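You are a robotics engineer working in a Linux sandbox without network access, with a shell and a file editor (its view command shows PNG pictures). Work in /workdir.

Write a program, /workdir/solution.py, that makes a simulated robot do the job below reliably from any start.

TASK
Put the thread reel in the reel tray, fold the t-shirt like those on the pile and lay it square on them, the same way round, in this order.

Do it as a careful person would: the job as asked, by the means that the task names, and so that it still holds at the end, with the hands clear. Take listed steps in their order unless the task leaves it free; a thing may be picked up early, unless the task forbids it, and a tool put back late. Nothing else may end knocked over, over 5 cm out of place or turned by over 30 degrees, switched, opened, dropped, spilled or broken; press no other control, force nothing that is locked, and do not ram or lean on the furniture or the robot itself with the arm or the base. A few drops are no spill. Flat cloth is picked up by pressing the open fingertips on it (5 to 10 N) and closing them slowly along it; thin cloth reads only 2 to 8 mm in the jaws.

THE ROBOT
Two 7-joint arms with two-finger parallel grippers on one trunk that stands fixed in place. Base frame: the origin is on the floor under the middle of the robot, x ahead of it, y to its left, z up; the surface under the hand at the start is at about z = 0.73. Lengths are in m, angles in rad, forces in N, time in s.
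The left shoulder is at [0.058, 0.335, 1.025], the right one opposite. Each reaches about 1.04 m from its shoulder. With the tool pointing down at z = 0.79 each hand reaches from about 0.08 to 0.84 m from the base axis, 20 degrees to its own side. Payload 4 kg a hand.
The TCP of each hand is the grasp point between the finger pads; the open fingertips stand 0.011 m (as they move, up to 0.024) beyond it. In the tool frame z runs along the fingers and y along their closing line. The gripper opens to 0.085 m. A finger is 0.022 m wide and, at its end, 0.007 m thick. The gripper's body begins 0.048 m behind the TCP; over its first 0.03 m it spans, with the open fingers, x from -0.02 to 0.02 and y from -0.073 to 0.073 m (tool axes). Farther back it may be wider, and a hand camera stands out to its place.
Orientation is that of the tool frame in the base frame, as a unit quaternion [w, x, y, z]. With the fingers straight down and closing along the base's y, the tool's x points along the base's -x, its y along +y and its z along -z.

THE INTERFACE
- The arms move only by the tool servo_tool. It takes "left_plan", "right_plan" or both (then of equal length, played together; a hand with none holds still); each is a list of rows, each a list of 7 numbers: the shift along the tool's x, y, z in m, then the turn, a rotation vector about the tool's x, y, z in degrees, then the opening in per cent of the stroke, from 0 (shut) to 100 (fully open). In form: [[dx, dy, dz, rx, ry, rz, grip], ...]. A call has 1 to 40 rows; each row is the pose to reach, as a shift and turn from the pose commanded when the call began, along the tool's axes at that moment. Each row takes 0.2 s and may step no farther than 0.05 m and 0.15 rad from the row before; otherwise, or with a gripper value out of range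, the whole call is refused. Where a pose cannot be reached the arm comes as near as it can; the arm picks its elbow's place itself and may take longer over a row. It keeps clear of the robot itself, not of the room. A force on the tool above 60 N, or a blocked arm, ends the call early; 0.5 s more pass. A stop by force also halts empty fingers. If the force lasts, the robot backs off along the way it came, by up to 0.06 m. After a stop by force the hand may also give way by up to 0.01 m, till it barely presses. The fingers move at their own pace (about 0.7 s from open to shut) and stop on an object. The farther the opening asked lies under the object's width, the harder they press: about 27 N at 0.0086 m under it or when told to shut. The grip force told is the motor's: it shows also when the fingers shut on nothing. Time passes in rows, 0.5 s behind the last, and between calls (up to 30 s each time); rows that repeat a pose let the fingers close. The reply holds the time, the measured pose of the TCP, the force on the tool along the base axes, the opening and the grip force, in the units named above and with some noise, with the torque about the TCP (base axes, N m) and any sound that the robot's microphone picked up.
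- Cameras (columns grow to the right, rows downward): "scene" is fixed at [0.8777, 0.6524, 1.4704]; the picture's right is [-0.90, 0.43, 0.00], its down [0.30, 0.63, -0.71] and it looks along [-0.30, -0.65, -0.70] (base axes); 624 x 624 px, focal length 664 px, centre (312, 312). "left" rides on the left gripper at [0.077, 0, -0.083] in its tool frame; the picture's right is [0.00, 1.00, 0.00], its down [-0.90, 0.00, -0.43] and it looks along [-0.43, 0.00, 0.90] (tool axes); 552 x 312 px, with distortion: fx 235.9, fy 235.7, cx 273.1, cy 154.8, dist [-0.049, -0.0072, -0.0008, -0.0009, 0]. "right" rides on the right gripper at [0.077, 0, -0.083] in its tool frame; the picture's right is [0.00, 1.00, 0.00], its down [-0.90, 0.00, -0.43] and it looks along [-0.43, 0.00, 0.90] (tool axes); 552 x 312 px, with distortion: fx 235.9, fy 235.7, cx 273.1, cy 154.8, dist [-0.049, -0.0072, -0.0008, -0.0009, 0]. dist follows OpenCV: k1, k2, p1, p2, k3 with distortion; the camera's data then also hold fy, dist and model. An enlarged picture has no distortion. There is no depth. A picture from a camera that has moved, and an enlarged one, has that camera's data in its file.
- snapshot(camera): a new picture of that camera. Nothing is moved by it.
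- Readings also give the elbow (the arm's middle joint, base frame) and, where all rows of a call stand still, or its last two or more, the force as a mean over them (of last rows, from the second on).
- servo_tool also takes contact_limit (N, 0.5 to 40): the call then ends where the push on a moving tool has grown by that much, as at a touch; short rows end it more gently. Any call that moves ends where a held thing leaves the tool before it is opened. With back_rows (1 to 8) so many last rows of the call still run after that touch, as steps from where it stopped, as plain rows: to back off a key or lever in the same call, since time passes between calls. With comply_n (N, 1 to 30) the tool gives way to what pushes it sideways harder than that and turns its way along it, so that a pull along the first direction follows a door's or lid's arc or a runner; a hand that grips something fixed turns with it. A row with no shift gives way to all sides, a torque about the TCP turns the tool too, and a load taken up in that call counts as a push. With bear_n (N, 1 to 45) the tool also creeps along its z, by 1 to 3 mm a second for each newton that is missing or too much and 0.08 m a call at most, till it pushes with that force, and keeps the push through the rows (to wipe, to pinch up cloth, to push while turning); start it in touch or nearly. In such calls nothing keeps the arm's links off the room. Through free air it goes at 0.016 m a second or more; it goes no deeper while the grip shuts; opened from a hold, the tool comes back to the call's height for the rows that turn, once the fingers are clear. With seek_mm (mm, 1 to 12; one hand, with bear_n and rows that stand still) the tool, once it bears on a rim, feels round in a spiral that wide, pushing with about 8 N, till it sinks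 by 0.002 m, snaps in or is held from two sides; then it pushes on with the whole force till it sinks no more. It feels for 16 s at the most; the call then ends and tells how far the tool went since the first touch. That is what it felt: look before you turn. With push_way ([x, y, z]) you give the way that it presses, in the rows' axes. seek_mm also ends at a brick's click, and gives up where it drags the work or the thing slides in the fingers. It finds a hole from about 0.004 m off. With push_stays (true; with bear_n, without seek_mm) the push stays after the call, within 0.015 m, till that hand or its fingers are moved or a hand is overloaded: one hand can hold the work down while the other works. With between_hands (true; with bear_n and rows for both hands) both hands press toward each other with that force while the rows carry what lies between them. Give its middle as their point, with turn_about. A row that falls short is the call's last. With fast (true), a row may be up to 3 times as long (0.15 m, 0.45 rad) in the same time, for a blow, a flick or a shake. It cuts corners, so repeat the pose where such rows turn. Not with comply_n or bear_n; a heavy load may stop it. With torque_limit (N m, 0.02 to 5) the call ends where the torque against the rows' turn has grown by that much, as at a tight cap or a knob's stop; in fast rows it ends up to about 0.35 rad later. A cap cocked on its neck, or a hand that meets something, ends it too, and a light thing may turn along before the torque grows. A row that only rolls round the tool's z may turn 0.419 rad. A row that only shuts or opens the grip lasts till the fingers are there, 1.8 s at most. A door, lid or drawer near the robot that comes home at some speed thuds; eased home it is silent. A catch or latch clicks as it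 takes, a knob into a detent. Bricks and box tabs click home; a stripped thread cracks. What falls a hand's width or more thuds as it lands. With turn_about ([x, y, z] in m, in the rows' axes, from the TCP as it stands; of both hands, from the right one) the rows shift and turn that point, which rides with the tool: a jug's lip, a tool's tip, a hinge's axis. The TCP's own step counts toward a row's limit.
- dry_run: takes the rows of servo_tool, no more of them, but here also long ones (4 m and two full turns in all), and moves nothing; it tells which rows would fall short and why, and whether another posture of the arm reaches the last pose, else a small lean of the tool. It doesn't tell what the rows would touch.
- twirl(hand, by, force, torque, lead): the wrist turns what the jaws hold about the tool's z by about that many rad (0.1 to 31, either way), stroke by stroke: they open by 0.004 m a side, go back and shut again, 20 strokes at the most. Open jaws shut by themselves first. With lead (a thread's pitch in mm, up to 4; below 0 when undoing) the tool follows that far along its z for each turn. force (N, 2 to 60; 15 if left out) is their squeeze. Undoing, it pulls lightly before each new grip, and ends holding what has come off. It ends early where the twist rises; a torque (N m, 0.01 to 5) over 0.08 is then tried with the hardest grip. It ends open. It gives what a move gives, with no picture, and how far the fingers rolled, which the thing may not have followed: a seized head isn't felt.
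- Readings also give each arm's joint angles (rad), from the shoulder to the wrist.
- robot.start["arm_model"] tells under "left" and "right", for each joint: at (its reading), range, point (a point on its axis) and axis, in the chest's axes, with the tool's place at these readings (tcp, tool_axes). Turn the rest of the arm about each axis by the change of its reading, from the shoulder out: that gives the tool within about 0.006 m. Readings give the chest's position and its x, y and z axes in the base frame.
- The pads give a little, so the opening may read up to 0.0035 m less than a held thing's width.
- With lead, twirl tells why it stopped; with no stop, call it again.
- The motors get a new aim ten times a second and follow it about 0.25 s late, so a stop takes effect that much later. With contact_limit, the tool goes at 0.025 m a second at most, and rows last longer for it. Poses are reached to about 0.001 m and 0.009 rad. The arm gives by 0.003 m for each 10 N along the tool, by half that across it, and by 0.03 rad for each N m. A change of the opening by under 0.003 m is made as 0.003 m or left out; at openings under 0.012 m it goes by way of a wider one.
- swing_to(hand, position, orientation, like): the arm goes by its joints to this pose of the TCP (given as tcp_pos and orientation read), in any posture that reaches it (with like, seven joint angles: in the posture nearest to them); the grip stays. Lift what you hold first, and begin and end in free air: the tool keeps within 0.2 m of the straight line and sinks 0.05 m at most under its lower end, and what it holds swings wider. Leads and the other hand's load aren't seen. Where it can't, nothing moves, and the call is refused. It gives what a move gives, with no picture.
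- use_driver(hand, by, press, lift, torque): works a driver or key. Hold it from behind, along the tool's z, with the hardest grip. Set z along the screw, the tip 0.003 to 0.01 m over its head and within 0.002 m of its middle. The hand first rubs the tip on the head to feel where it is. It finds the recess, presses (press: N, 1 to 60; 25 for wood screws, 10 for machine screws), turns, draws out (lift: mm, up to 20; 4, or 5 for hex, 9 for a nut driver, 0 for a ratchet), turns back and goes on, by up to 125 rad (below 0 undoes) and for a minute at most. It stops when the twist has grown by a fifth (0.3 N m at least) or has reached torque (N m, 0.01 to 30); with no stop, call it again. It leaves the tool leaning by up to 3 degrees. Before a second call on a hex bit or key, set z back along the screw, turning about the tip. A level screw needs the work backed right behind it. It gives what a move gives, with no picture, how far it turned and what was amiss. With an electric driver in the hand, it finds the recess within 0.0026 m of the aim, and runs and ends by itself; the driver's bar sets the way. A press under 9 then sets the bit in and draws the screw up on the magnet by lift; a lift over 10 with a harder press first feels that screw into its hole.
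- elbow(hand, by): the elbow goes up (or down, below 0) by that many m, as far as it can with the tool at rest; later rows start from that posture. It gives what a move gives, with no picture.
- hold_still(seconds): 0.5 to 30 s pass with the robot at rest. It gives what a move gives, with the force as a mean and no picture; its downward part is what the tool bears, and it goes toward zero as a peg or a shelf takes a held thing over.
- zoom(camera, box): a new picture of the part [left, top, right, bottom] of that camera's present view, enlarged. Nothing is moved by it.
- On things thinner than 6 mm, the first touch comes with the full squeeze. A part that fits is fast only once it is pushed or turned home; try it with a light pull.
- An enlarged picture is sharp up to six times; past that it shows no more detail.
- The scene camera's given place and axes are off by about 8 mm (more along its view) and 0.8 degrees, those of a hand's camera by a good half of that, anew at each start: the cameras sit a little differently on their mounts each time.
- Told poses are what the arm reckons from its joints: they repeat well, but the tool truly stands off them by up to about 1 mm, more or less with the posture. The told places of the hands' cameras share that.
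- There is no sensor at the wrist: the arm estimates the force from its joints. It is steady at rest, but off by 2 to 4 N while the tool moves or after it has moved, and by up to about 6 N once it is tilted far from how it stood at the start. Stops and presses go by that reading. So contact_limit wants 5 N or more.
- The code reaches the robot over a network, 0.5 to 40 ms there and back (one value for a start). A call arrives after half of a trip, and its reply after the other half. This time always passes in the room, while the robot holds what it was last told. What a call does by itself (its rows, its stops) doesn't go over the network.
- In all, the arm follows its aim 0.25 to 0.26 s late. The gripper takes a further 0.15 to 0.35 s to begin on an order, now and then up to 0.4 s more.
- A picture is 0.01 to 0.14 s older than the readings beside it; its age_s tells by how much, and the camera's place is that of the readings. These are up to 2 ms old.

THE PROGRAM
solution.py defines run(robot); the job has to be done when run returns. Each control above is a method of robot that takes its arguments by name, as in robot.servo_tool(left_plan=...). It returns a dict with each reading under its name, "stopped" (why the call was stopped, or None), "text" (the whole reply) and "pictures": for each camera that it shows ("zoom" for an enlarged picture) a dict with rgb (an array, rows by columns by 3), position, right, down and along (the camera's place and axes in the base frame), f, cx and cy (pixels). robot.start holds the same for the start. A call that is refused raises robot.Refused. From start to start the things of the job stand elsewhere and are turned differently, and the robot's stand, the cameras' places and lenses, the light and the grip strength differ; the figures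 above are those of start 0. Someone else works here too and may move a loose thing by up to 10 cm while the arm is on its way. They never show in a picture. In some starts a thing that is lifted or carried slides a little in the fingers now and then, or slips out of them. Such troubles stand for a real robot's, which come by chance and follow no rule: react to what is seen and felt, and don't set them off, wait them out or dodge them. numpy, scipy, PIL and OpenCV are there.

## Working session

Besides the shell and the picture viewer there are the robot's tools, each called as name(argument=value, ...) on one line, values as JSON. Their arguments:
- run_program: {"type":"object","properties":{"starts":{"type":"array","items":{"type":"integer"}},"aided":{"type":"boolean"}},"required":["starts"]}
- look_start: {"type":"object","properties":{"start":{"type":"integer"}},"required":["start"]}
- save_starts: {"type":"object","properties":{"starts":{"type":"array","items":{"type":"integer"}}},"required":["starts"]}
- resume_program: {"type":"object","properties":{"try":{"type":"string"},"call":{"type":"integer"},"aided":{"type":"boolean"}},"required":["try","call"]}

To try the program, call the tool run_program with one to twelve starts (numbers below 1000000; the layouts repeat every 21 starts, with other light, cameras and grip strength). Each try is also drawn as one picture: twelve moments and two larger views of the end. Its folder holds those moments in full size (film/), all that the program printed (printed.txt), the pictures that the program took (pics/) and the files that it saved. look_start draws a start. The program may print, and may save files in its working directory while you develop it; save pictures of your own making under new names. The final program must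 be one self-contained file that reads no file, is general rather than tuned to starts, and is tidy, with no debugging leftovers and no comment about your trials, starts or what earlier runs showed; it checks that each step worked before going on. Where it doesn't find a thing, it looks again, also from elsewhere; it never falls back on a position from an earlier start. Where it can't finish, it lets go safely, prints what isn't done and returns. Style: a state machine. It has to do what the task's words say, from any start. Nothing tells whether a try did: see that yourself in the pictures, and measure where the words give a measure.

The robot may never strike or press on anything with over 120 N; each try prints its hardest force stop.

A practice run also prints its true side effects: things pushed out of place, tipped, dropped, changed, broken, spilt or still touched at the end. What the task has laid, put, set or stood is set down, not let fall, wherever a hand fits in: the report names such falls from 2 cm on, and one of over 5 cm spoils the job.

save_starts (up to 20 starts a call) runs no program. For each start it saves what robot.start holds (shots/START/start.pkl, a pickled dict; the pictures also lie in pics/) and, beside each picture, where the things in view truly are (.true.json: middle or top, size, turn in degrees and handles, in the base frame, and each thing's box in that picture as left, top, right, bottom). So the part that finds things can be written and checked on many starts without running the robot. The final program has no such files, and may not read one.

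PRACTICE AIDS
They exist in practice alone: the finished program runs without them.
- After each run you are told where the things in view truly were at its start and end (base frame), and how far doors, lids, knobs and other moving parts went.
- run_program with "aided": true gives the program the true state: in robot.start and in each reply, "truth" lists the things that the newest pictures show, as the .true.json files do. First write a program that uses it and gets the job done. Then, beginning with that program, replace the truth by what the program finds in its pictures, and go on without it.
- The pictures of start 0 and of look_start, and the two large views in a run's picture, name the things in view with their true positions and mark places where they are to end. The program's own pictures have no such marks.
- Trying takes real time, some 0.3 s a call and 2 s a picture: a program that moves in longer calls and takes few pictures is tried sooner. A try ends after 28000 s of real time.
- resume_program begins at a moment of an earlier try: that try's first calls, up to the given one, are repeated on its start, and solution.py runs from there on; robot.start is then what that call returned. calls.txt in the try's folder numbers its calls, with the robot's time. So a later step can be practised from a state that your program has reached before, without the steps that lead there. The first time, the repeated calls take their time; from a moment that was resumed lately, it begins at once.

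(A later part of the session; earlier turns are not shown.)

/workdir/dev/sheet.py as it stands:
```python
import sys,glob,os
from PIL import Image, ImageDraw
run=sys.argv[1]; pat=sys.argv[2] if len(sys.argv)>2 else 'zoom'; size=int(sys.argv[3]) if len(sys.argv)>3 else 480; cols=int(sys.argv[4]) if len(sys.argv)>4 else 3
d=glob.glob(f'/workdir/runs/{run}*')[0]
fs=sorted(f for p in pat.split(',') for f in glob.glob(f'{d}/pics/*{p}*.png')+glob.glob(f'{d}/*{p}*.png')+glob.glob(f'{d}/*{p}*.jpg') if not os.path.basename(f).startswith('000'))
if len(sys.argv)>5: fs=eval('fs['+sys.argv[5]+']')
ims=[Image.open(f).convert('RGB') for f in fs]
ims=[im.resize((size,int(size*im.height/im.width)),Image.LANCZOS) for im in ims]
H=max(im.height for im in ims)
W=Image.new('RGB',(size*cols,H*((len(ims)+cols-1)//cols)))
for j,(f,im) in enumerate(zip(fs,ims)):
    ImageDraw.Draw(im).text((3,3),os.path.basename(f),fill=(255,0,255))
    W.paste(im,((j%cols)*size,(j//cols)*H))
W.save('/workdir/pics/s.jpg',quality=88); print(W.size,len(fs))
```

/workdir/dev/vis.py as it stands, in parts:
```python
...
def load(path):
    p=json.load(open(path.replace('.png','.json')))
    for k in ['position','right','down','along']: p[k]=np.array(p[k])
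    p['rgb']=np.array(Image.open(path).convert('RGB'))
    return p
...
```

run_program(starts=[0,2,3,7,8,10,11,14,16,18])

```text
start 0: the program ran to its end; ended at 8 s after 10 calls; force stops 0; side effects: none; picture: runs/006_start0/film.png
truly, at the start (base frame, m): thread reel middle [0.749, 0.349, 0.751], turned -97.0 degrees; reel tray top [0.765, -0.275, 0.734], turned -65.0 degrees; yellow t-shirt middle [0.625, 0.059, 0.732], its own corners (two of the hem, then the upper outer ends) [[0.442, -0.075, 0.732], [0.443, 0.194, 0.735], [0.713, 0.268, 0.733], [0.712, -0.151, 0.733]], the middle of its top edge [0.785, 0.058, 0.732], 100% lying open; folded yellow t-shirt middle [0.525, -0.282, 0.76], turned -86.0 degrees; folded yellow t-shirt middle [0.525, -0.289, 0.74], turned -88.0 degrees; reel tray middle [0.765, -0.275, 0.741], turned -65.0 degrees
truly, at the end (base frame, m): thread reel middle [0.749, 0.349, 0.751], turned -97.0 degrees; reel tray top [0.765, -0.275, 0.734], turned -65.0 degrees; yellow t-shirt middle [0.625, 0.059, 0.732], its own corners (two of the hem, then the upper outer ends) [[0.442, -0.075, 0.732], [0.443, 0.194, 0.735], [0.713, 0.268, 0.733], [0.712, -0.151, 0.733]], the middle of its top edge [0.785, 0.058, 0.732], 100% lying open; folded yellow t-shirt middle [0.525, -0.282, 0.76], turned -86.0 degrees; folded yellow t-shirt middle [0.525, -0.289, 0.74], turned -88.0 degrees; reel tray middle [0.765, -0.275, 0.741], turned -65.0 degrees
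clock: 6.5
left_tcp_pos: [0.5116, 0.2205, 1.0284]
left_orientation: [0.0, 0.989, 0.0, 0.151]
left_contact_force: [0.7, 0.6, -0.5]
left_moment: [-0.15, 0.2, -0.07]
left_opening: 0.0853
left_gripper_force: 0.1
left_joint angles: [0.054, 0.213, -0.293, 1.733, 0.199, 0.925, -0.428]
left_elbow: [0.1477, 0.3312, 1.4361]
right_tcp_pos: [0.5113, -0.2, 1.0274]
right_orientation: [0.0, 0.988, 0.001, 0.152]
right_contact_force: [0.6, 0.4, 1.8]
right_moment: [-0.03, 0.15, -0.11]
right_opening: 0.0853
right_gripper_force: 0.1
right_joint angles: [0.23, 0.216, -0.14, 1.726, 0.171, 0.92, -0.447]
right_elbow: [0.148, -0.315, 1.436]
left joints allow a turn about the tool's z of: [4.363, -2.793]
right joints allow a turn about the tool's z of: [2.793, -4.363]
chest position: [0.0003, -0.0002, 1.0248]
chest axes: [[1.0, 0.0, 0.0], [0.0, 1.0, 0.0], [0.0, 0.0, 1.0]]

start 2: the program crashed; ended at 3 s after 1 calls; force stops 0; side effects: none; picture: runs/006_start2/film.png
truly, at the start (base frame, m): thread reel middle [0.719, 0.209, 0.751], turned -9.0 degrees; reel tray top [0.732, -0.276, 0.734], turned -101.0 degrees; yellow t-shirt middle [0.567, 0.022, 0.732], its own corners (two of the hem, then the upper outer ends) [[0.39, -0.119, 0.732], [0.38, 0.15, 0.735], [0.647, 0.234, 0.733], [0.662, -0.184, 0.733]], the middle of its top edge [0.727, 0.028, 0.732], 100% lying open; folded yellow t-shirt middle [0.495, -0.325, 0.76], turned -85.0 degrees; folded yellow t-shirt middle [0.495, -0.331, 0.74], turned -88.0 degrees; reel tray middle [0.732, -0.276, 0.741], turned -101.0 degrees
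truly, at the end (base frame, m): thread reel middle [0.719, 0.209, 0.751], turned -9.0 degrees; reel tray top [0.732, -0.276, 0.734], turned -101.0 degrees; yellow t-shirt middle [0.567, 0.022, 0.732], its own corners (two of the hem, then the upper outer ends) [[0.39, -0.119, 0.732], [0.38, 0.15, 0.735], [0.647, 0.234, 0.733], [0.662, -0.184, 0.733]], the middle of its top edge [0.727, 0.028, 0.732], 100% lying open; folded yellow t-shirt middle [0.495, -0.325, 0.76], turned -85.0 degrees; folded yellow t-shirt middle [0.495, -0.331, 0.74], turned -88.0 degrees; reel tray middle [0.732, -0.276, 0.741], turned -101.0 degrees
Traceback (most recent call last):
  File "solution.py", line 226, in run
    arms.move({h:[Pose(np.array([0.55,0.06+0.24*SIDE[h],0.98]),75*SIDE[h],np.zeros(3),STROKE)] for h in HANDS}); snap()
    ~~~~~~~~~^^^^^^^^^^^^^^^^^^^^^^^^^^^^^^^^^^^^^^^^^^^^^^^^^^^^^^^^^^^^^^^^^^^^^^^^^^^^^^^^^^^^^^^^^^^^^^^^^^
  File "solution.py", line 158, in move
    self.play({hand: poses + poses[-1:] * rest for hand, poses in rows.items()}, **options)
    ~~~~~~~~~^^^^^^^^^^^^^^^^^^^^^^^^^^^^^^^^^^^^^^^^^^^^^^^^^^^^^^^^^^^^^^^^^^^^^^^^^^^^^^
  File "solution.py", line 186, in play
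    raise Mishap("a hand did not get to its place")
<run_path>.Mishap: a hand did not get to its place

start 3: the program crashed; ended at 2 s after 1 calls; force stops 0; side effects: none; picture: runs/006_start3/film.png
truly, at the start (base frame, m): thread reel middle [0.547, 0.367, 0.751], turned -118.0 degrees; reel tray top [0.728, -0.158, 0.734], turned -81.0 degrees; yellow t-shirt middle [0.588, 0.131, 0.732], its own corners (two of the hem, then the upper outer ends) [[0.422, -0.023, 0.732], [0.392, 0.245, 0.735], [0.652, 0.349, 0.733], [0.698, -0.067, 0.733]], the middle of its top edge [0.747, 0.149, 0.732], 100% lying open; folded yellow t-shirt middle [0.5, -0.235, 0.76], turned -101.0 degrees; folded yellow t-shirt middle [0.495, -0.25, 0.74], turned -104.0 degrees; reel tray middle [0.728, -0.158, 0.741], turned -81.0 degrees
truly, at the end (base frame, m): thread reel middle [0.547, 0.367, 0.751], turned -118.0 degrees; reel tray top [0.728, -0.158, 0.734], turned -81.0 degrees; yellow t-shirt middle [0.588, 0.131, 0.732], its own corners (two of the hem, then the upper outer ends) [[0.422, -0.023, 0.732], [0.392, 0.245, 0.735], [0.652, 0.349, 0.733], [0.698, -0.067, 0.733]], the middle of its top edge [0.747, 0.149, 0.732], 100% lying open; folded yellow t-shirt middle [0.5, -0.235, 0.76], turned -101.0 degrees; folded yellow t-shirt middle [0.495, -0.25, 0.74], turned -104.0 degrees; reel tray middle [0.728, -0.158, 0.741], turned -81.0 degrees
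Traceback (most recent call last):
  File "solution.py", line 226, in run
    arms.move({h:[Pose(np.array([0.55,0.06+0.24*SIDE[h],0.98]),75*SIDE[h],np.zeros(3),STROKE)] for h in HANDS}); snap()
    ~~~~~~~~~^^^^^^^^^^^^^^^^^^^^^^^^^^^^^^^^^^^^^^^^^^^^^^^^^^^^^^^^^^^^^^^^^^^^^^^^^^^^^^^^^^^^^^^^^^^^^^^^^^
  File "solution.py", line 158, in move
    self.play({hand: poses + poses[-1:] * rest for hand, poses in rows.items()}, **options)
    ~~~~~~~~~^^^^^^^^^^^^^^^^^^^^^^^^^^^^^^^^^^^^^^^^^^^^^^^^^^^^^^^^^^^^^^^^^^^^^^^^^^^^^^
  File "solution.py", line 186, in play
    raise Mishap("a hand did not get to its place")
<run_path>.Mishap: a hand did not get to its place

start 7: the program ran to its end; ended at 8 s after 10 calls; force stops 0; side effects: none; picture: runs/006_start7/film.png
truly, at the start (base frame, m): thread reel middle [0.655, 0.389, 0.751], turned 171.0 degrees; reel tray top [0.763, -0.219, 0.734], turned -106.0 degrees; yellow t-shirt middle [0.628, 0.162, 0.732], its own corners (two of the hem, then the upper outer ends) [[0.447, 0.025, 0.732], [0.444, 0.294, 0.735], [0.713, 0.372, 0.733], [0.717, -0.046, 0.733]], the middle of its top edge [0.788, 0.164, 0.732], 100% lying open; folded yellow t-shirt middle [0.568, -0.185, 0.76], turned -78.0 degrees; folded yellow t-shirt middle [0.568, -0.188, 0.74], turned -81.0 degrees
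truly, at the end (base frame, m): thread reel middle [0.655, 0.389, 0.751], turned 171.0 degrees; reel tray top [0.763, -0.219, 0.734], turned -106.0 degrees; yellow t-shirt middle [0.628, 0.162, 0.732], its own corners (two of the hem, then the upper outer ends) [[0.447, 0.025, 0.732], [0.444, 0.294, 0.735], [0.713, 0.372, 0.733], [0.717, -0.046, 0.733]], the middle of its top edge [0.788, 0.164, 0.732], 100% lying open; folded yellow t-shirt middle [0.568, -0.185, 0.76], turned -78.0 degrees; folded yellow t-shirt middle [0.568, -0.188, 0.74], turned -81.0 degrees; reel tray middle [0.763, -0.219, 0.741], turned -106.0 degrees
clock: 6.6
left_tcp_pos: [0.511, 0.2205, 1.0277]
left_orientation: [0.002, 0.988, 0.001, 0.151]
left_contact_force: [0.4, -1.6, -1.0]
left_moment: [0.24, -0.03, 0.03]
left_opening: 0.0853
left_gripper_force: 0.2
left_joint angles: [-0.11, 0.232, -0.497, 1.735, 0.267, 0.93, -0.492]
left_elbow: [0.1529, 0.3461, 1.4348]
right_tcp_pos: [0.5119, -0.2, 1.0278]
right_orientation: [0.0, 0.989, 0.002, 0.151]
right_contact_force: [2.9, 1.1, -0.5]
right_moment: [-0.15, 0.19, -0.06]
right_opening: 0.0853
right_gripper_force: 0.0
right_joint angles: [0.449, 0.209, 0.129, 1.731, 0.087, 0.916, -0.365]
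right_elbow: [0.1421, -0.2972, 1.4359]
left joints allow a turn about the tool's z of: [4.363, -2.793]
right joints allow a turn about the tool's z of: [3.84, -3.665]
chest position: [-0.0001, 0.0001, 1.025]
chest axes: [[1.0, 0.0, 0.0], [0.0, 1.0, 0.0], [0.0, 0.0, 1.0]]

start 8: the program ran to its end; ended at 8 s after 10 calls; force stops 0; side effects: none; picture: runs/006_start8/film.png
truly, at the start (base frame, m): thread reel middle [0.497, 0.278, 0.751], turned -117.0 degrees; reel tray top [0.768, -0.257, 0.734], turned -114.0 degrees; yellow t-shirt middle [0.5, 0.008, 0.732], its own corners (two of the hem, then the upper outer ends) [[0.318, -0.128, 0.732], [0.317, 0.141, 0.735], [0.586, 0.218, 0.733], [0.589, -0.201, 0.733]], the middle of its top edge [0.66, 0.009, 0.732], 100% lying open; folded yellow t-shirt middle [0.51, -0.329, 0.76], turned -94.0 degrees; folded yellow t-shirt middle [0.506, -0.341, 0.74], turned -97.0 degrees; reel tray middle [0.768, -0.257, 0.741], turned -114.0 degrees
truly, at the end (base frame, m): thread reel middle [0.497, 0.278, 0.751], turned -117.0 degrees; reel tray top [0.768, -0.257, 0.734], turned -114.0 degrees; yellow t-shirt middle [0.5, 0.008, 0.732], its own corners (two of the hem, then the upper outer ends) [[0.318, -0.128, 0.732], [0.317, 0.141, 0.735], [0.586, 0.218, 0.733], [0.589, -0.201, 0.733]], the middle of its top edge [0.66, 0.009, 0.732], 100% lying open; folded yellow t-shirt middle [0.51, -0.329, 0.76], turned -94.0 degrees; folded yellow t-shirt middle [0.506, -0.341, 0.74], turned -97.0 degrees; reel tray middle [0.768, -0.257, 0.741], turned -114.0 degrees
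clock: 6.5
left_tcp_pos: [0.511, 0.2212, 1.0272]
left_orientation: [0.002, 0.988, 0.002, 0.153]
left_contact_force: [1.1, 0.7, 0.2]
left_moment: [0.06, -0.05, -0.11]
left_opening: 0.0852
left_gripper_force: 0.0
left_joint angles: [0.201, 0.199, -0.11, 1.749, 0.14, 0.906, -0.377]
left_elbow: [0.1421, 0.3191, 1.4369]
right_tcp_pos: [0.5112, -0.1998, 1.0279]
right_orientation: [-0.001, 0.988, -0.001, 0.151]
right_contact_force: [-0.6, 1.0, 0.7]
right_moment: [-0.29, 0.0, -0.11]
right_opening: 0.0852
right_gripper_force: 0.0
right_joint angles: [0.108, 0.225, -0.29, 1.721, 0.215, 0.929, -0.487]
right_elbow: [0.1521, -0.3259, 1.435]
left joints allow a turn about the tool's z of: [4.363, -2.793]
right joints allow a turn about the tool's z of: [2.793, -4.363]
chest position: [0.0, 0.0001, 1.0249]
chest axes: [[1.0, 0.0, 0.0], [0.0, 1.0, -0.0001], [0.0, 0.0001, 1.0]]

start 10: the program ran to its end; ended at 8 s after 10 calls; force stops 0; side effects: none; picture: runs/006_start10/film.png
truly, at the start (base frame, m): thread reel middle [0.555, 0.255, 0.751], turned -90.0 degrees; reel tray top [0.736, -0.347, 0.734], turned -69.0 degrees; yellow t-shirt middle [0.62, -0.037, 0.732], its own corners (two of the hem, then the upper outer ends) [[0.437, -0.171, 0.732], [0.438, 0.098, 0.735], [0.708, 0.172, 0.733], [0.707, -0.246, 0.733]], the middle of its top edge [0.78, -0.037, 0.732], 100% lying open; folded yellow t-shirt middle [0.476, -0.368, 0.76], turned -90.0 degrees; folded yellow t-shirt middle [0.473, -0.378, 0.74], turned -92.0 degrees; reel tray middle [0.736, -0.347, 0.741], turned -69.0 degrees
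truly, at the end (base frame, m): thread reel middle [0.555, 0.255, 0.751], turned -90.0 degrees; reel tray top [0.736, -0.347, 0.734], turned -69.0 degrees; yellow t-shirt middle [0.62, -0.037, 0.732], its own corners (two of the hem, then the upper outer ends) [[0.437, -0.171, 0.732], [0.438, 0.098, 0.735], [0.708, 0.172, 0.733], [0.707, -0.246, 0.733]], the middle of its top edge [0.78, -0.037, 0.732], 100% lying open; folded yellow t-shirt middle [0.476, -0.368, 0.76], turned -90.0 degrees; folded yellow t-shirt middle [0.473, -0.378, 0.74], turned -92.0 degrees; reel tray middle [0.736, -0.347, 0.741], turned -69.0 degrees
clock: 6.5
left_tcp_pos: [0.5113, 0.2194, 1.0274]
left_orientation: [0.0, 0.989, 0.0, 0.15]
left_contact_force: [-0.5, -0.5, -0.4]
left_moment: [-0.05, 0.04, -0.25]
left_opening: 0.0851
left_gripper_force: 0.1
left_joint angles: [0.473, 0.195, 0.215, 1.752, 0.047, 0.908, -0.291]
left_elbow: [0.1369, 0.2969, 1.4371]
right_tcp_pos: [0.5112, -0.2002, 1.0277]
right_orientation: [0.001, 0.988, 0.002, 0.151]
right_contact_force: [0.2, 0.9, 1.8]
right_moment: [-0.02, 0.06, -0.05]
right_opening: 0.0851
right_gripper_force: 0.1
right_joint angles: [0.22, 0.218, -0.154, 1.723, 0.178, 0.927, -0.45]
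right_elbow: [0.1489, -0.3159, 1.436]
left joints allow a turn about the tool's z of: [3.491, -3.84]
right joints allow a turn about the tool's z of: [2.793, -4.363]
chest position: [0.0, -0.0001, 1.0247]
chest axes: [[1.0, 0.0, 0.0], [0.0, 1.0, 0.0], [0.0, 0.0, 1.0]]

start 11: the program ran to its end; ended at 8 s after 10 calls; force stops 0; side effects: none; picture: runs/006_start11/film.png
truly, at the start (base frame, m): thread reel middle [0.414, 0.301, 0.751], turned 176.0 degrees; reel tray top [0.698, -0.237, 0.734], turned -126.0 degrees; yellow t-shirt middle [0.521, 0.054, 0.732], its own corners (two of the hem, then the upper outer ends) [[0.339, -0.082, 0.732], [0.338, 0.187, 0.735], [0.607, 0.263, 0.733], [0.609, -0.155, 0.733]], the middle of its top edge [0.681, 0.055, 0.732], 100% lying open; folded yellow t-shirt middle [0.486, -0.294, 0.76], turned -92.0 degrees; folded yellow t-shirt middle [0.482, -0.305, 0.74], turned -95.0 degrees; reel tray middle [0.698, -0.237, 0.741], turned -126.0 degrees
truly, at the end (base frame, m): thread reel middle [0.414, 0.301, 0.751], turned 176.0 degrees; reel tray top [0.698, -0.237, 0.734], turned -126.0 degrees; yellow t-shirt middle [0.521, 0.054, 0.732], its own corners (two of the hem, then the upper outer ends) [[0.339, -0.082, 0.732], [0.338, 0.187, 0.735], [0.607, 0.263, 0.733], [0.609, -0.155, 0.733]], the middle of its top edge [0.681, 0.055, 0.732], 100% lying open; folded yellow t-shirt middle [0.486, -0.294, 0.76], turned -92.0 degrees; folded yellow t-shirt middle [0.482, -0.305, 0.74], turned -95.0 degrees; reel tray middle [0.698, -0.237, 0.741], turned -126.0 degrees
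clock: 6.6
left_tcp_pos: [0.5114, 0.2195, 1.0275]
left_orientation: [0.002, 0.989, 0.0, 0.149]
left_contact_force: [1.6, -0.6, -0.8]
left_moment: [0.36, 0.47, 0.05]
left_opening: 0.0852
left_gripper_force: 0.1
left_joint angles: [-0.194, 0.251, -0.609, 1.728, 0.311, 0.942, -0.531]
left_elbow: [0.158, 0.3559, 1.4328]
right_tcp_pos: [0.5113, -0.2002, 1.0275]
right_orientation: [0.002, 0.988, -0.002, 0.151]
right_contact_force: [-0.2, 2.0, -0.1]
right_moment: [-0.16, 0.15, -0.06]
right_opening: 0.0852
right_gripper_force: 0.0
right_joint angles: [0.288, 0.215, -0.073, 1.726, 0.155, 0.923, -0.436]
right_elbow: [0.1469, -0.31, 1.4362]
left joints allow a turn about the tool's z of: [4.363, -2.618]
right joints allow a turn about the tool's z of: [2.793, -4.363]
chest position: [-0.0002, -0.0002, 1.0248]
chest axes: [[1.0, 0.0, 0.0001], [0.0, 1.0, 0.0], [-0.0001, 0.0, 1.0]]

start 14: the program ran to its end; ended at 8 s after 10 calls; force stops 0; side effects: none; picture: runs/006_start14/film.png
truly, at the start (base frame, m): thread reel middle [0.576, 0.181, 0.751], turned -9.0 degrees; reel tray top [0.758, -0.311, 0.734], turned -85.0 degrees; yellow t-shirt middle [0.616, -0.01, 0.732], its own corners (two of the hem, then the upper outer ends) [[0.433, -0.145, 0.732], [0.434, 0.124, 0.735], [0.704, 0.199, 0.733], [0.703, -0.219, 0.733]], the middle of its top edge [0.776, -0.01, 0.732], 100% lying open; folded yellow t-shirt middle [0.558, -0.322, 0.76], turned -79.0 degrees; folded yellow t-shirt middle [0.558, -0.325, 0.74], turned -82.0 degrees; reel tray middle [0.758, -0.311, 0.741], turned -85.0 degrees
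truly, at the end (base frame, m): thread reel middle [0.576, 0.181, 0.751], turned -9.0 degrees; reel tray top [0.758, -0.311, 0.734], turned -85.0 degrees; yellow t-shirt middle [0.616, -0.01, 0.732], its own corners (two of the hem, then the upper outer ends) [[0.433, -0.145, 0.732], [0.434, 0.124, 0.735], [0.704, 0.199, 0.733], [0.703, -0.219, 0.733]], the middle of its top edge [0.776, -0.01, 0.732], 100% lying open; folded yellow t-shirt middle [0.558, -0.322, 0.76], turned -79.0 degrees; folded yellow t-shirt middle [0.558, -0.325, 0.74], turned -82.0 degrees; reel tray middle [0.758, -0.311, 0.741], turned -85.0 degrees
clock: 6.5
left_tcp_pos: [0.5114, 0.2205, 1.028]
left_orientation: [0.001, 0.988, 0.001, 0.152]
left_contact_force: [-0.6, 2.0, 0.4]
left_moment: [-0.29, -0.14, -0.03]
left_opening: 0.0851
left_gripper_force: 0.2
left_joint angles: [0.175, 0.201, -0.143, 1.744, 0.154, 0.913, -0.391]
left_elbow: [0.1429, 0.3208, 1.4369]
right_tcp_pos: [0.511, -0.1994, 1.028]
right_orientation: [0.002, 0.988, 0.001, 0.151]
right_contact_force: [-0.1, 1.0, 0.8]
right_moment: [-0.18, 0.1, -0.11]
right_opening: 0.0851
right_gripper_force: 0.1
right_joint angles: [0.035, 0.237, -0.389, 1.716, 0.26, 0.941, -0.527]
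right_elbow: [0.157, -0.3321, 1.4338]
left joints allow a turn about the tool's z of: [4.363, -2.793]
right joints allow a turn about the tool's z of: [2.618, -4.363]
chest position: [-0.0, 0.0001, 1.0247]
chest axes: [[1.0, 0.0, 0.0], [0.0, 1.0, -0.0001], [0.0, 0.0001, 1.0]]

start 16: the program ran to its end; ended at 8 s after 10 calls; force stops 0; side effects: none; picture: runs/006_start16/film.png
truly, at the start (base frame, m): thread reel middle [0.609, 0.32, 0.751], turned 113.0 degrees; reel tray top [0.774, -0.274, 0.734], turned -118.0 degrees; yellow t-shirt middle [0.593, 0.079, 0.732], its own corners (two of the hem, then the upper outer ends) [[0.406, -0.049, 0.732], [0.416, 0.22, 0.735], [0.688, 0.284, 0.733], [0.673, -0.133, 0.733]], the middle of its top edge [0.753, 0.073, 0.732], 100% lying open; folded yellow t-shirt middle [0.535, -0.286, 0.76], turned -91.0 degrees; folded yellow t-shirt middle [0.532, -0.297, 0.74], turned -94.0 degrees
truly, at the end (base frame, m): thread reel middle [0.609, 0.32, 0.751], turned 113.0 degrees; reel tray top [0.774, -0.274, 0.734], turned -118.0 degrees; yellow t-shirt middle [0.593, 0.079, 0.732], its own corners (two of the hem, then the upper outer ends) [[0.406, -0.049, 0.732], [0.416, 0.22, 0.735], [0.688, 0.284, 0.733], [0.673, -0.133, 0.733]], the middle of its top edge [0.753, 0.073, 0.732], 100% lying open; folded yellow t-shirt middle [0.535, -0.286, 0.76], turned -91.0 degrees; folded yellow t-shirt middle [0.532, -0.297, 0.74], turned -94.0 degrees; reel tray middle [0.774, -0.274, 0.741], turned -118.0 degrees
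clock: 6.7
left_tcp_pos: [0.5113, 0.2192, 1.0284]
left_orientation: [0.0, 0.989, 0.0, 0.15]
left_contact_force: [0.4, -1.4, 1.0]
left_moment: [0.04, 0.16, 0.14]
left_opening: 0.0853
left_gripper_force: 0.1
left_joint angles: [0.072, 0.211, -0.274, 1.735, 0.194, 0.923, -0.428]
left_elbow: [0.1471, 0.329, 1.4371]
right_tcp_pos: [0.5109, -0.2001, 1.0283]
right_orientation: [0.0, 0.988, 0.001, 0.152]
right_contact_force: [-0.1, 0.3, -1.9]
right_moment: [0.1, -0.08, 0.09]
right_opening: 0.0853
right_gripper_force: 0.0
right_joint angles: [0.361, 0.209, 0.021, 1.73, 0.122, 0.92, -0.4]
right_elbow: [0.1439, -0.3042, 1.436]
left joints allow a turn about the tool's z of: [4.363, -2.793]
right joints allow a turn about the tool's z of: [2.793, -3.665]
chest position: [0.0001, 0.0001, 1.0248]
chest axes: [[1.0, 0.0, 0.0], [0.0, 1.0, -0.0001], [0.0, 0.0001, 1.0]]

start 18: the program ran to its end; ended at 8 s after 10 calls; force stops 0; side effects: none; picture: runs/006_start18/film.png
truly, at the start (base frame, m): thread reel middle [0.514, 0.198, 0.751], turned -167.0 degrees; reel tray top [0.761, -0.265, 0.734], turned -76.0 degrees; yellow t-shirt middle [0.559, 0.017, 0.732], its own corners (two of the hem, then the upper outer ends) [[0.387, -0.13, 0.732], [0.367, 0.138, 0.735], [0.631, 0.232, 0.733], [0.661, -0.185, 0.733]], the middle of its top edge [0.719, 0.029, 0.732], 100% lying open; folded yellow t-shirt middle [0.544, -0.329, 0.76], turned -105.0 degrees; folded yellow t-shirt middle [0.538, -0.344, 0.74], turned -107.0 degrees; reel tray middle [0.761, -0.265, 0.741], turned -76.0 degrees
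truly, at the end (base frame, m): thread reel middle [0.514, 0.198, 0.751], turned -167.0 degrees; reel tray top [0.761, -0.265, 0.734], turned -76.0 degrees; yellow t-shirt middle [0.559, 0.017, 0.732], its own corners (two of the hem, then the upper outer ends) [[0.387, -0.13, 0.732], [0.367, 0.138, 0.735], [0.631, 0.232, 0.733], [0.661, -0.185, 0.733]], the middle of its top edge [0.719, 0.029, 0.732], 100% lying open; folded yellow t-shirt middle [0.544, -0.329, 0.76], turned -105.0 degrees; folded yellow t-shirt middle [0.538, -0.344, 0.74], turned -107.0 degrees; reel tray middle [0.761, -0.265, 0.741], turned -76.0 degrees
clock: 6.5
left_tcp_pos: [0.512, 0.2201, 1.0278]
left_orientation: [0.002, 0.989, 0.001, 0.15]
left_contact_force: [-1.9, -1.2, -1.9]
left_moment: [0.17, -0.37, -0.1]
left_opening: 0.0851
left_gripper_force: 0.0
left_joint angles: [0.236, 0.201, -0.068, 1.742, 0.126, 0.913, -0.363]
left_elbow: [0.142, 0.3159, 1.437]
right_tcp_pos: [0.511, -0.2, 1.0282]
right_orientation: [0.0, 0.988, -0.001, 0.153]
right_contact_force: [0.5, 0.4, 2.3]
right_moment: [-0.1, 0.19, -0.01]
right_opening: 0.0851
right_gripper_force: 0.0
right_joint angles: [0.283, 0.211, -0.077, 1.73, 0.154, 0.918, -0.433]
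right_elbow: [0.1461, -0.311, 1.4361]
left joints allow a turn about the tool's z of: [4.363, -2.793]
right joints allow a turn about the tool's z of: [2.793, -4.363]
chest position: [0.0, 0.0001, 1.0249]
chest axes: [[1.0, 0.0, 0.0], [0.0, 1.0, -0.0001], [0.0, 0.0001, 1.0]]
```

```bash
cd /workdir/dev; python3 - <<'E'
import pickle
for i in range(20):
    s=pickle.load(open(f'/workdir/shots/{i}/start.pkl','rb')); print(i,s['left_joint angles'],s['right_joint angles'])
E
python3 sheet.py 006_start7 left,right,zoom 552 3; cat ../runs/006_start7/pics/*zoom.json; file ../runs/006_start7/pics/*zoom.png
```

```text
0 [-0.358, 0.613, -1.005, 1.372, 0.511, 1.429, 2.51] [-0.29, 0.492, -0.899, 1.368, 0.38, 1.457, 2.548]
1 [-0.457, 0.482, -1.021, 1.47, 0.412, 1.421, 2.566] [-0.302, 0.546, -0.942, 1.454, 0.443, 1.367, 2.482]
2 [-0.628, 0.449, 0.148, 1.522, -0.068, 1.176, -2.353] [-0.424, 0.483, -0.922, 1.585, 0.398, 1.274, 2.581]
3 [0.375, 0.578, 0.747, 1.405, -0.396, 1.314, -2.751] [-0.04, 0.56, -0.709, 1.321, 0.356, 1.386, 2.489]
4 [-0.152, 0.422, -0.567, 1.524, 0.232, 1.264, 2.695] [-0.056, 0.627, -0.754, 1.407, 0.433, 1.276, 2.412]
5 [-0.489, 0.693, -0.984, 1.414, 0.578, 1.339, 2.625] [-0.143, 0.55, -0.787, 1.388, 0.389, 1.361, 2.491]
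6 [-0.696, 0.803, -1.384, 1.436, 0.785, 1.531, 2.492] [-0.164, 0.562, -0.782, 1.466, 0.401, 1.279, 2.485]
7 [-0.602, 0.763, -1.211, 1.443, 0.714, 1.422, 2.525] [0.155, 0.408, -0.569, 1.417, 0.22, 1.381, 2.41]
8 [-0.103, 0.59, -0.763, 1.426, 0.412, 1.29, 2.454] [-0.436, 0.576, -1.105, 1.501, 0.518, 1.382, 2.44]
9 [-0.122, 0.356, -0.44, 1.546, 0.157, 1.274, 2.803] [-0.038, 0.538, -0.665, 1.335, 0.33, 1.377, 2.52]
10 [0.248, 0.377, -0.424, 1.381, 0.155, 1.415, 2.471] [-0.436, 0.478, -0.93, 1.585, 0.394, 1.279, 2.587]
11 [-0.489, 0.864, -1.262, 1.377, 0.817, 1.468, 2.407] [-0.143, 0.572, -0.789, 1.433, 0.41, 1.304, 2.466]
12 [-0.485, 0.503, -1.038, 1.548, 0.442, 1.346, 2.543] [-0.236, 0.541, -0.894, 1.388, 0.419, 1.408, 2.489]
13 [-0.789, 0.684, -1.297, 1.468, 0.658, 1.48, 2.637] [0.147, 0.41, -0.574, 1.442, 0.223, 1.354, 2.41]
14 [-0.178, 0.525, -0.824, 1.344, 0.38, 1.433, 2.513] [-0.579, 0.752, -1.136, 1.475, 0.686, 1.356, 2.541]
15 [-0.372, 0.424, -0.869, 1.429, 0.323, 1.435, 2.646] [0.038, 0.391, -0.686, 1.44, 0.248, 1.398, 2.414]
16 [-0.532, 0.513, -1.019, 1.408, 0.435, 1.457, 2.665] [-0.002, 0.37, -0.709, 1.426, 0.239, 1.431, 2.435]
17 [-0.752, 0.494, -1.293, 1.562, 0.478, 1.447, 2.573] [-0.286, 0.545, -0.92, 1.457, 0.436, 1.353, 2.485]
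18 [-0.14, 0.506, -0.728, 1.388, 0.337, 1.372, 2.553] [-0.159, 0.545, -0.801, 1.389, 0.389, 1.368, 2.496]
19 [-0.562, 0.805, -1.262, 1.396, 0.761, 1.475, 2.473] [-0.056, 0.351, -0.717, 1.517, 0.234, 1.36, 2.463]
(1656, 945) 7
{"position": [0.5581, 0.2211, 1.1297], "right": [0.0016, -1.0, 0.0036], "down": [-0.9899, -0.001, 0.1418], "along": [-0.1418, -0.0037, -0.9899], "f": 225.7, "cx": 272.4, "cy": 155.5, "age_s": 0.033}bash: file: command not found
```

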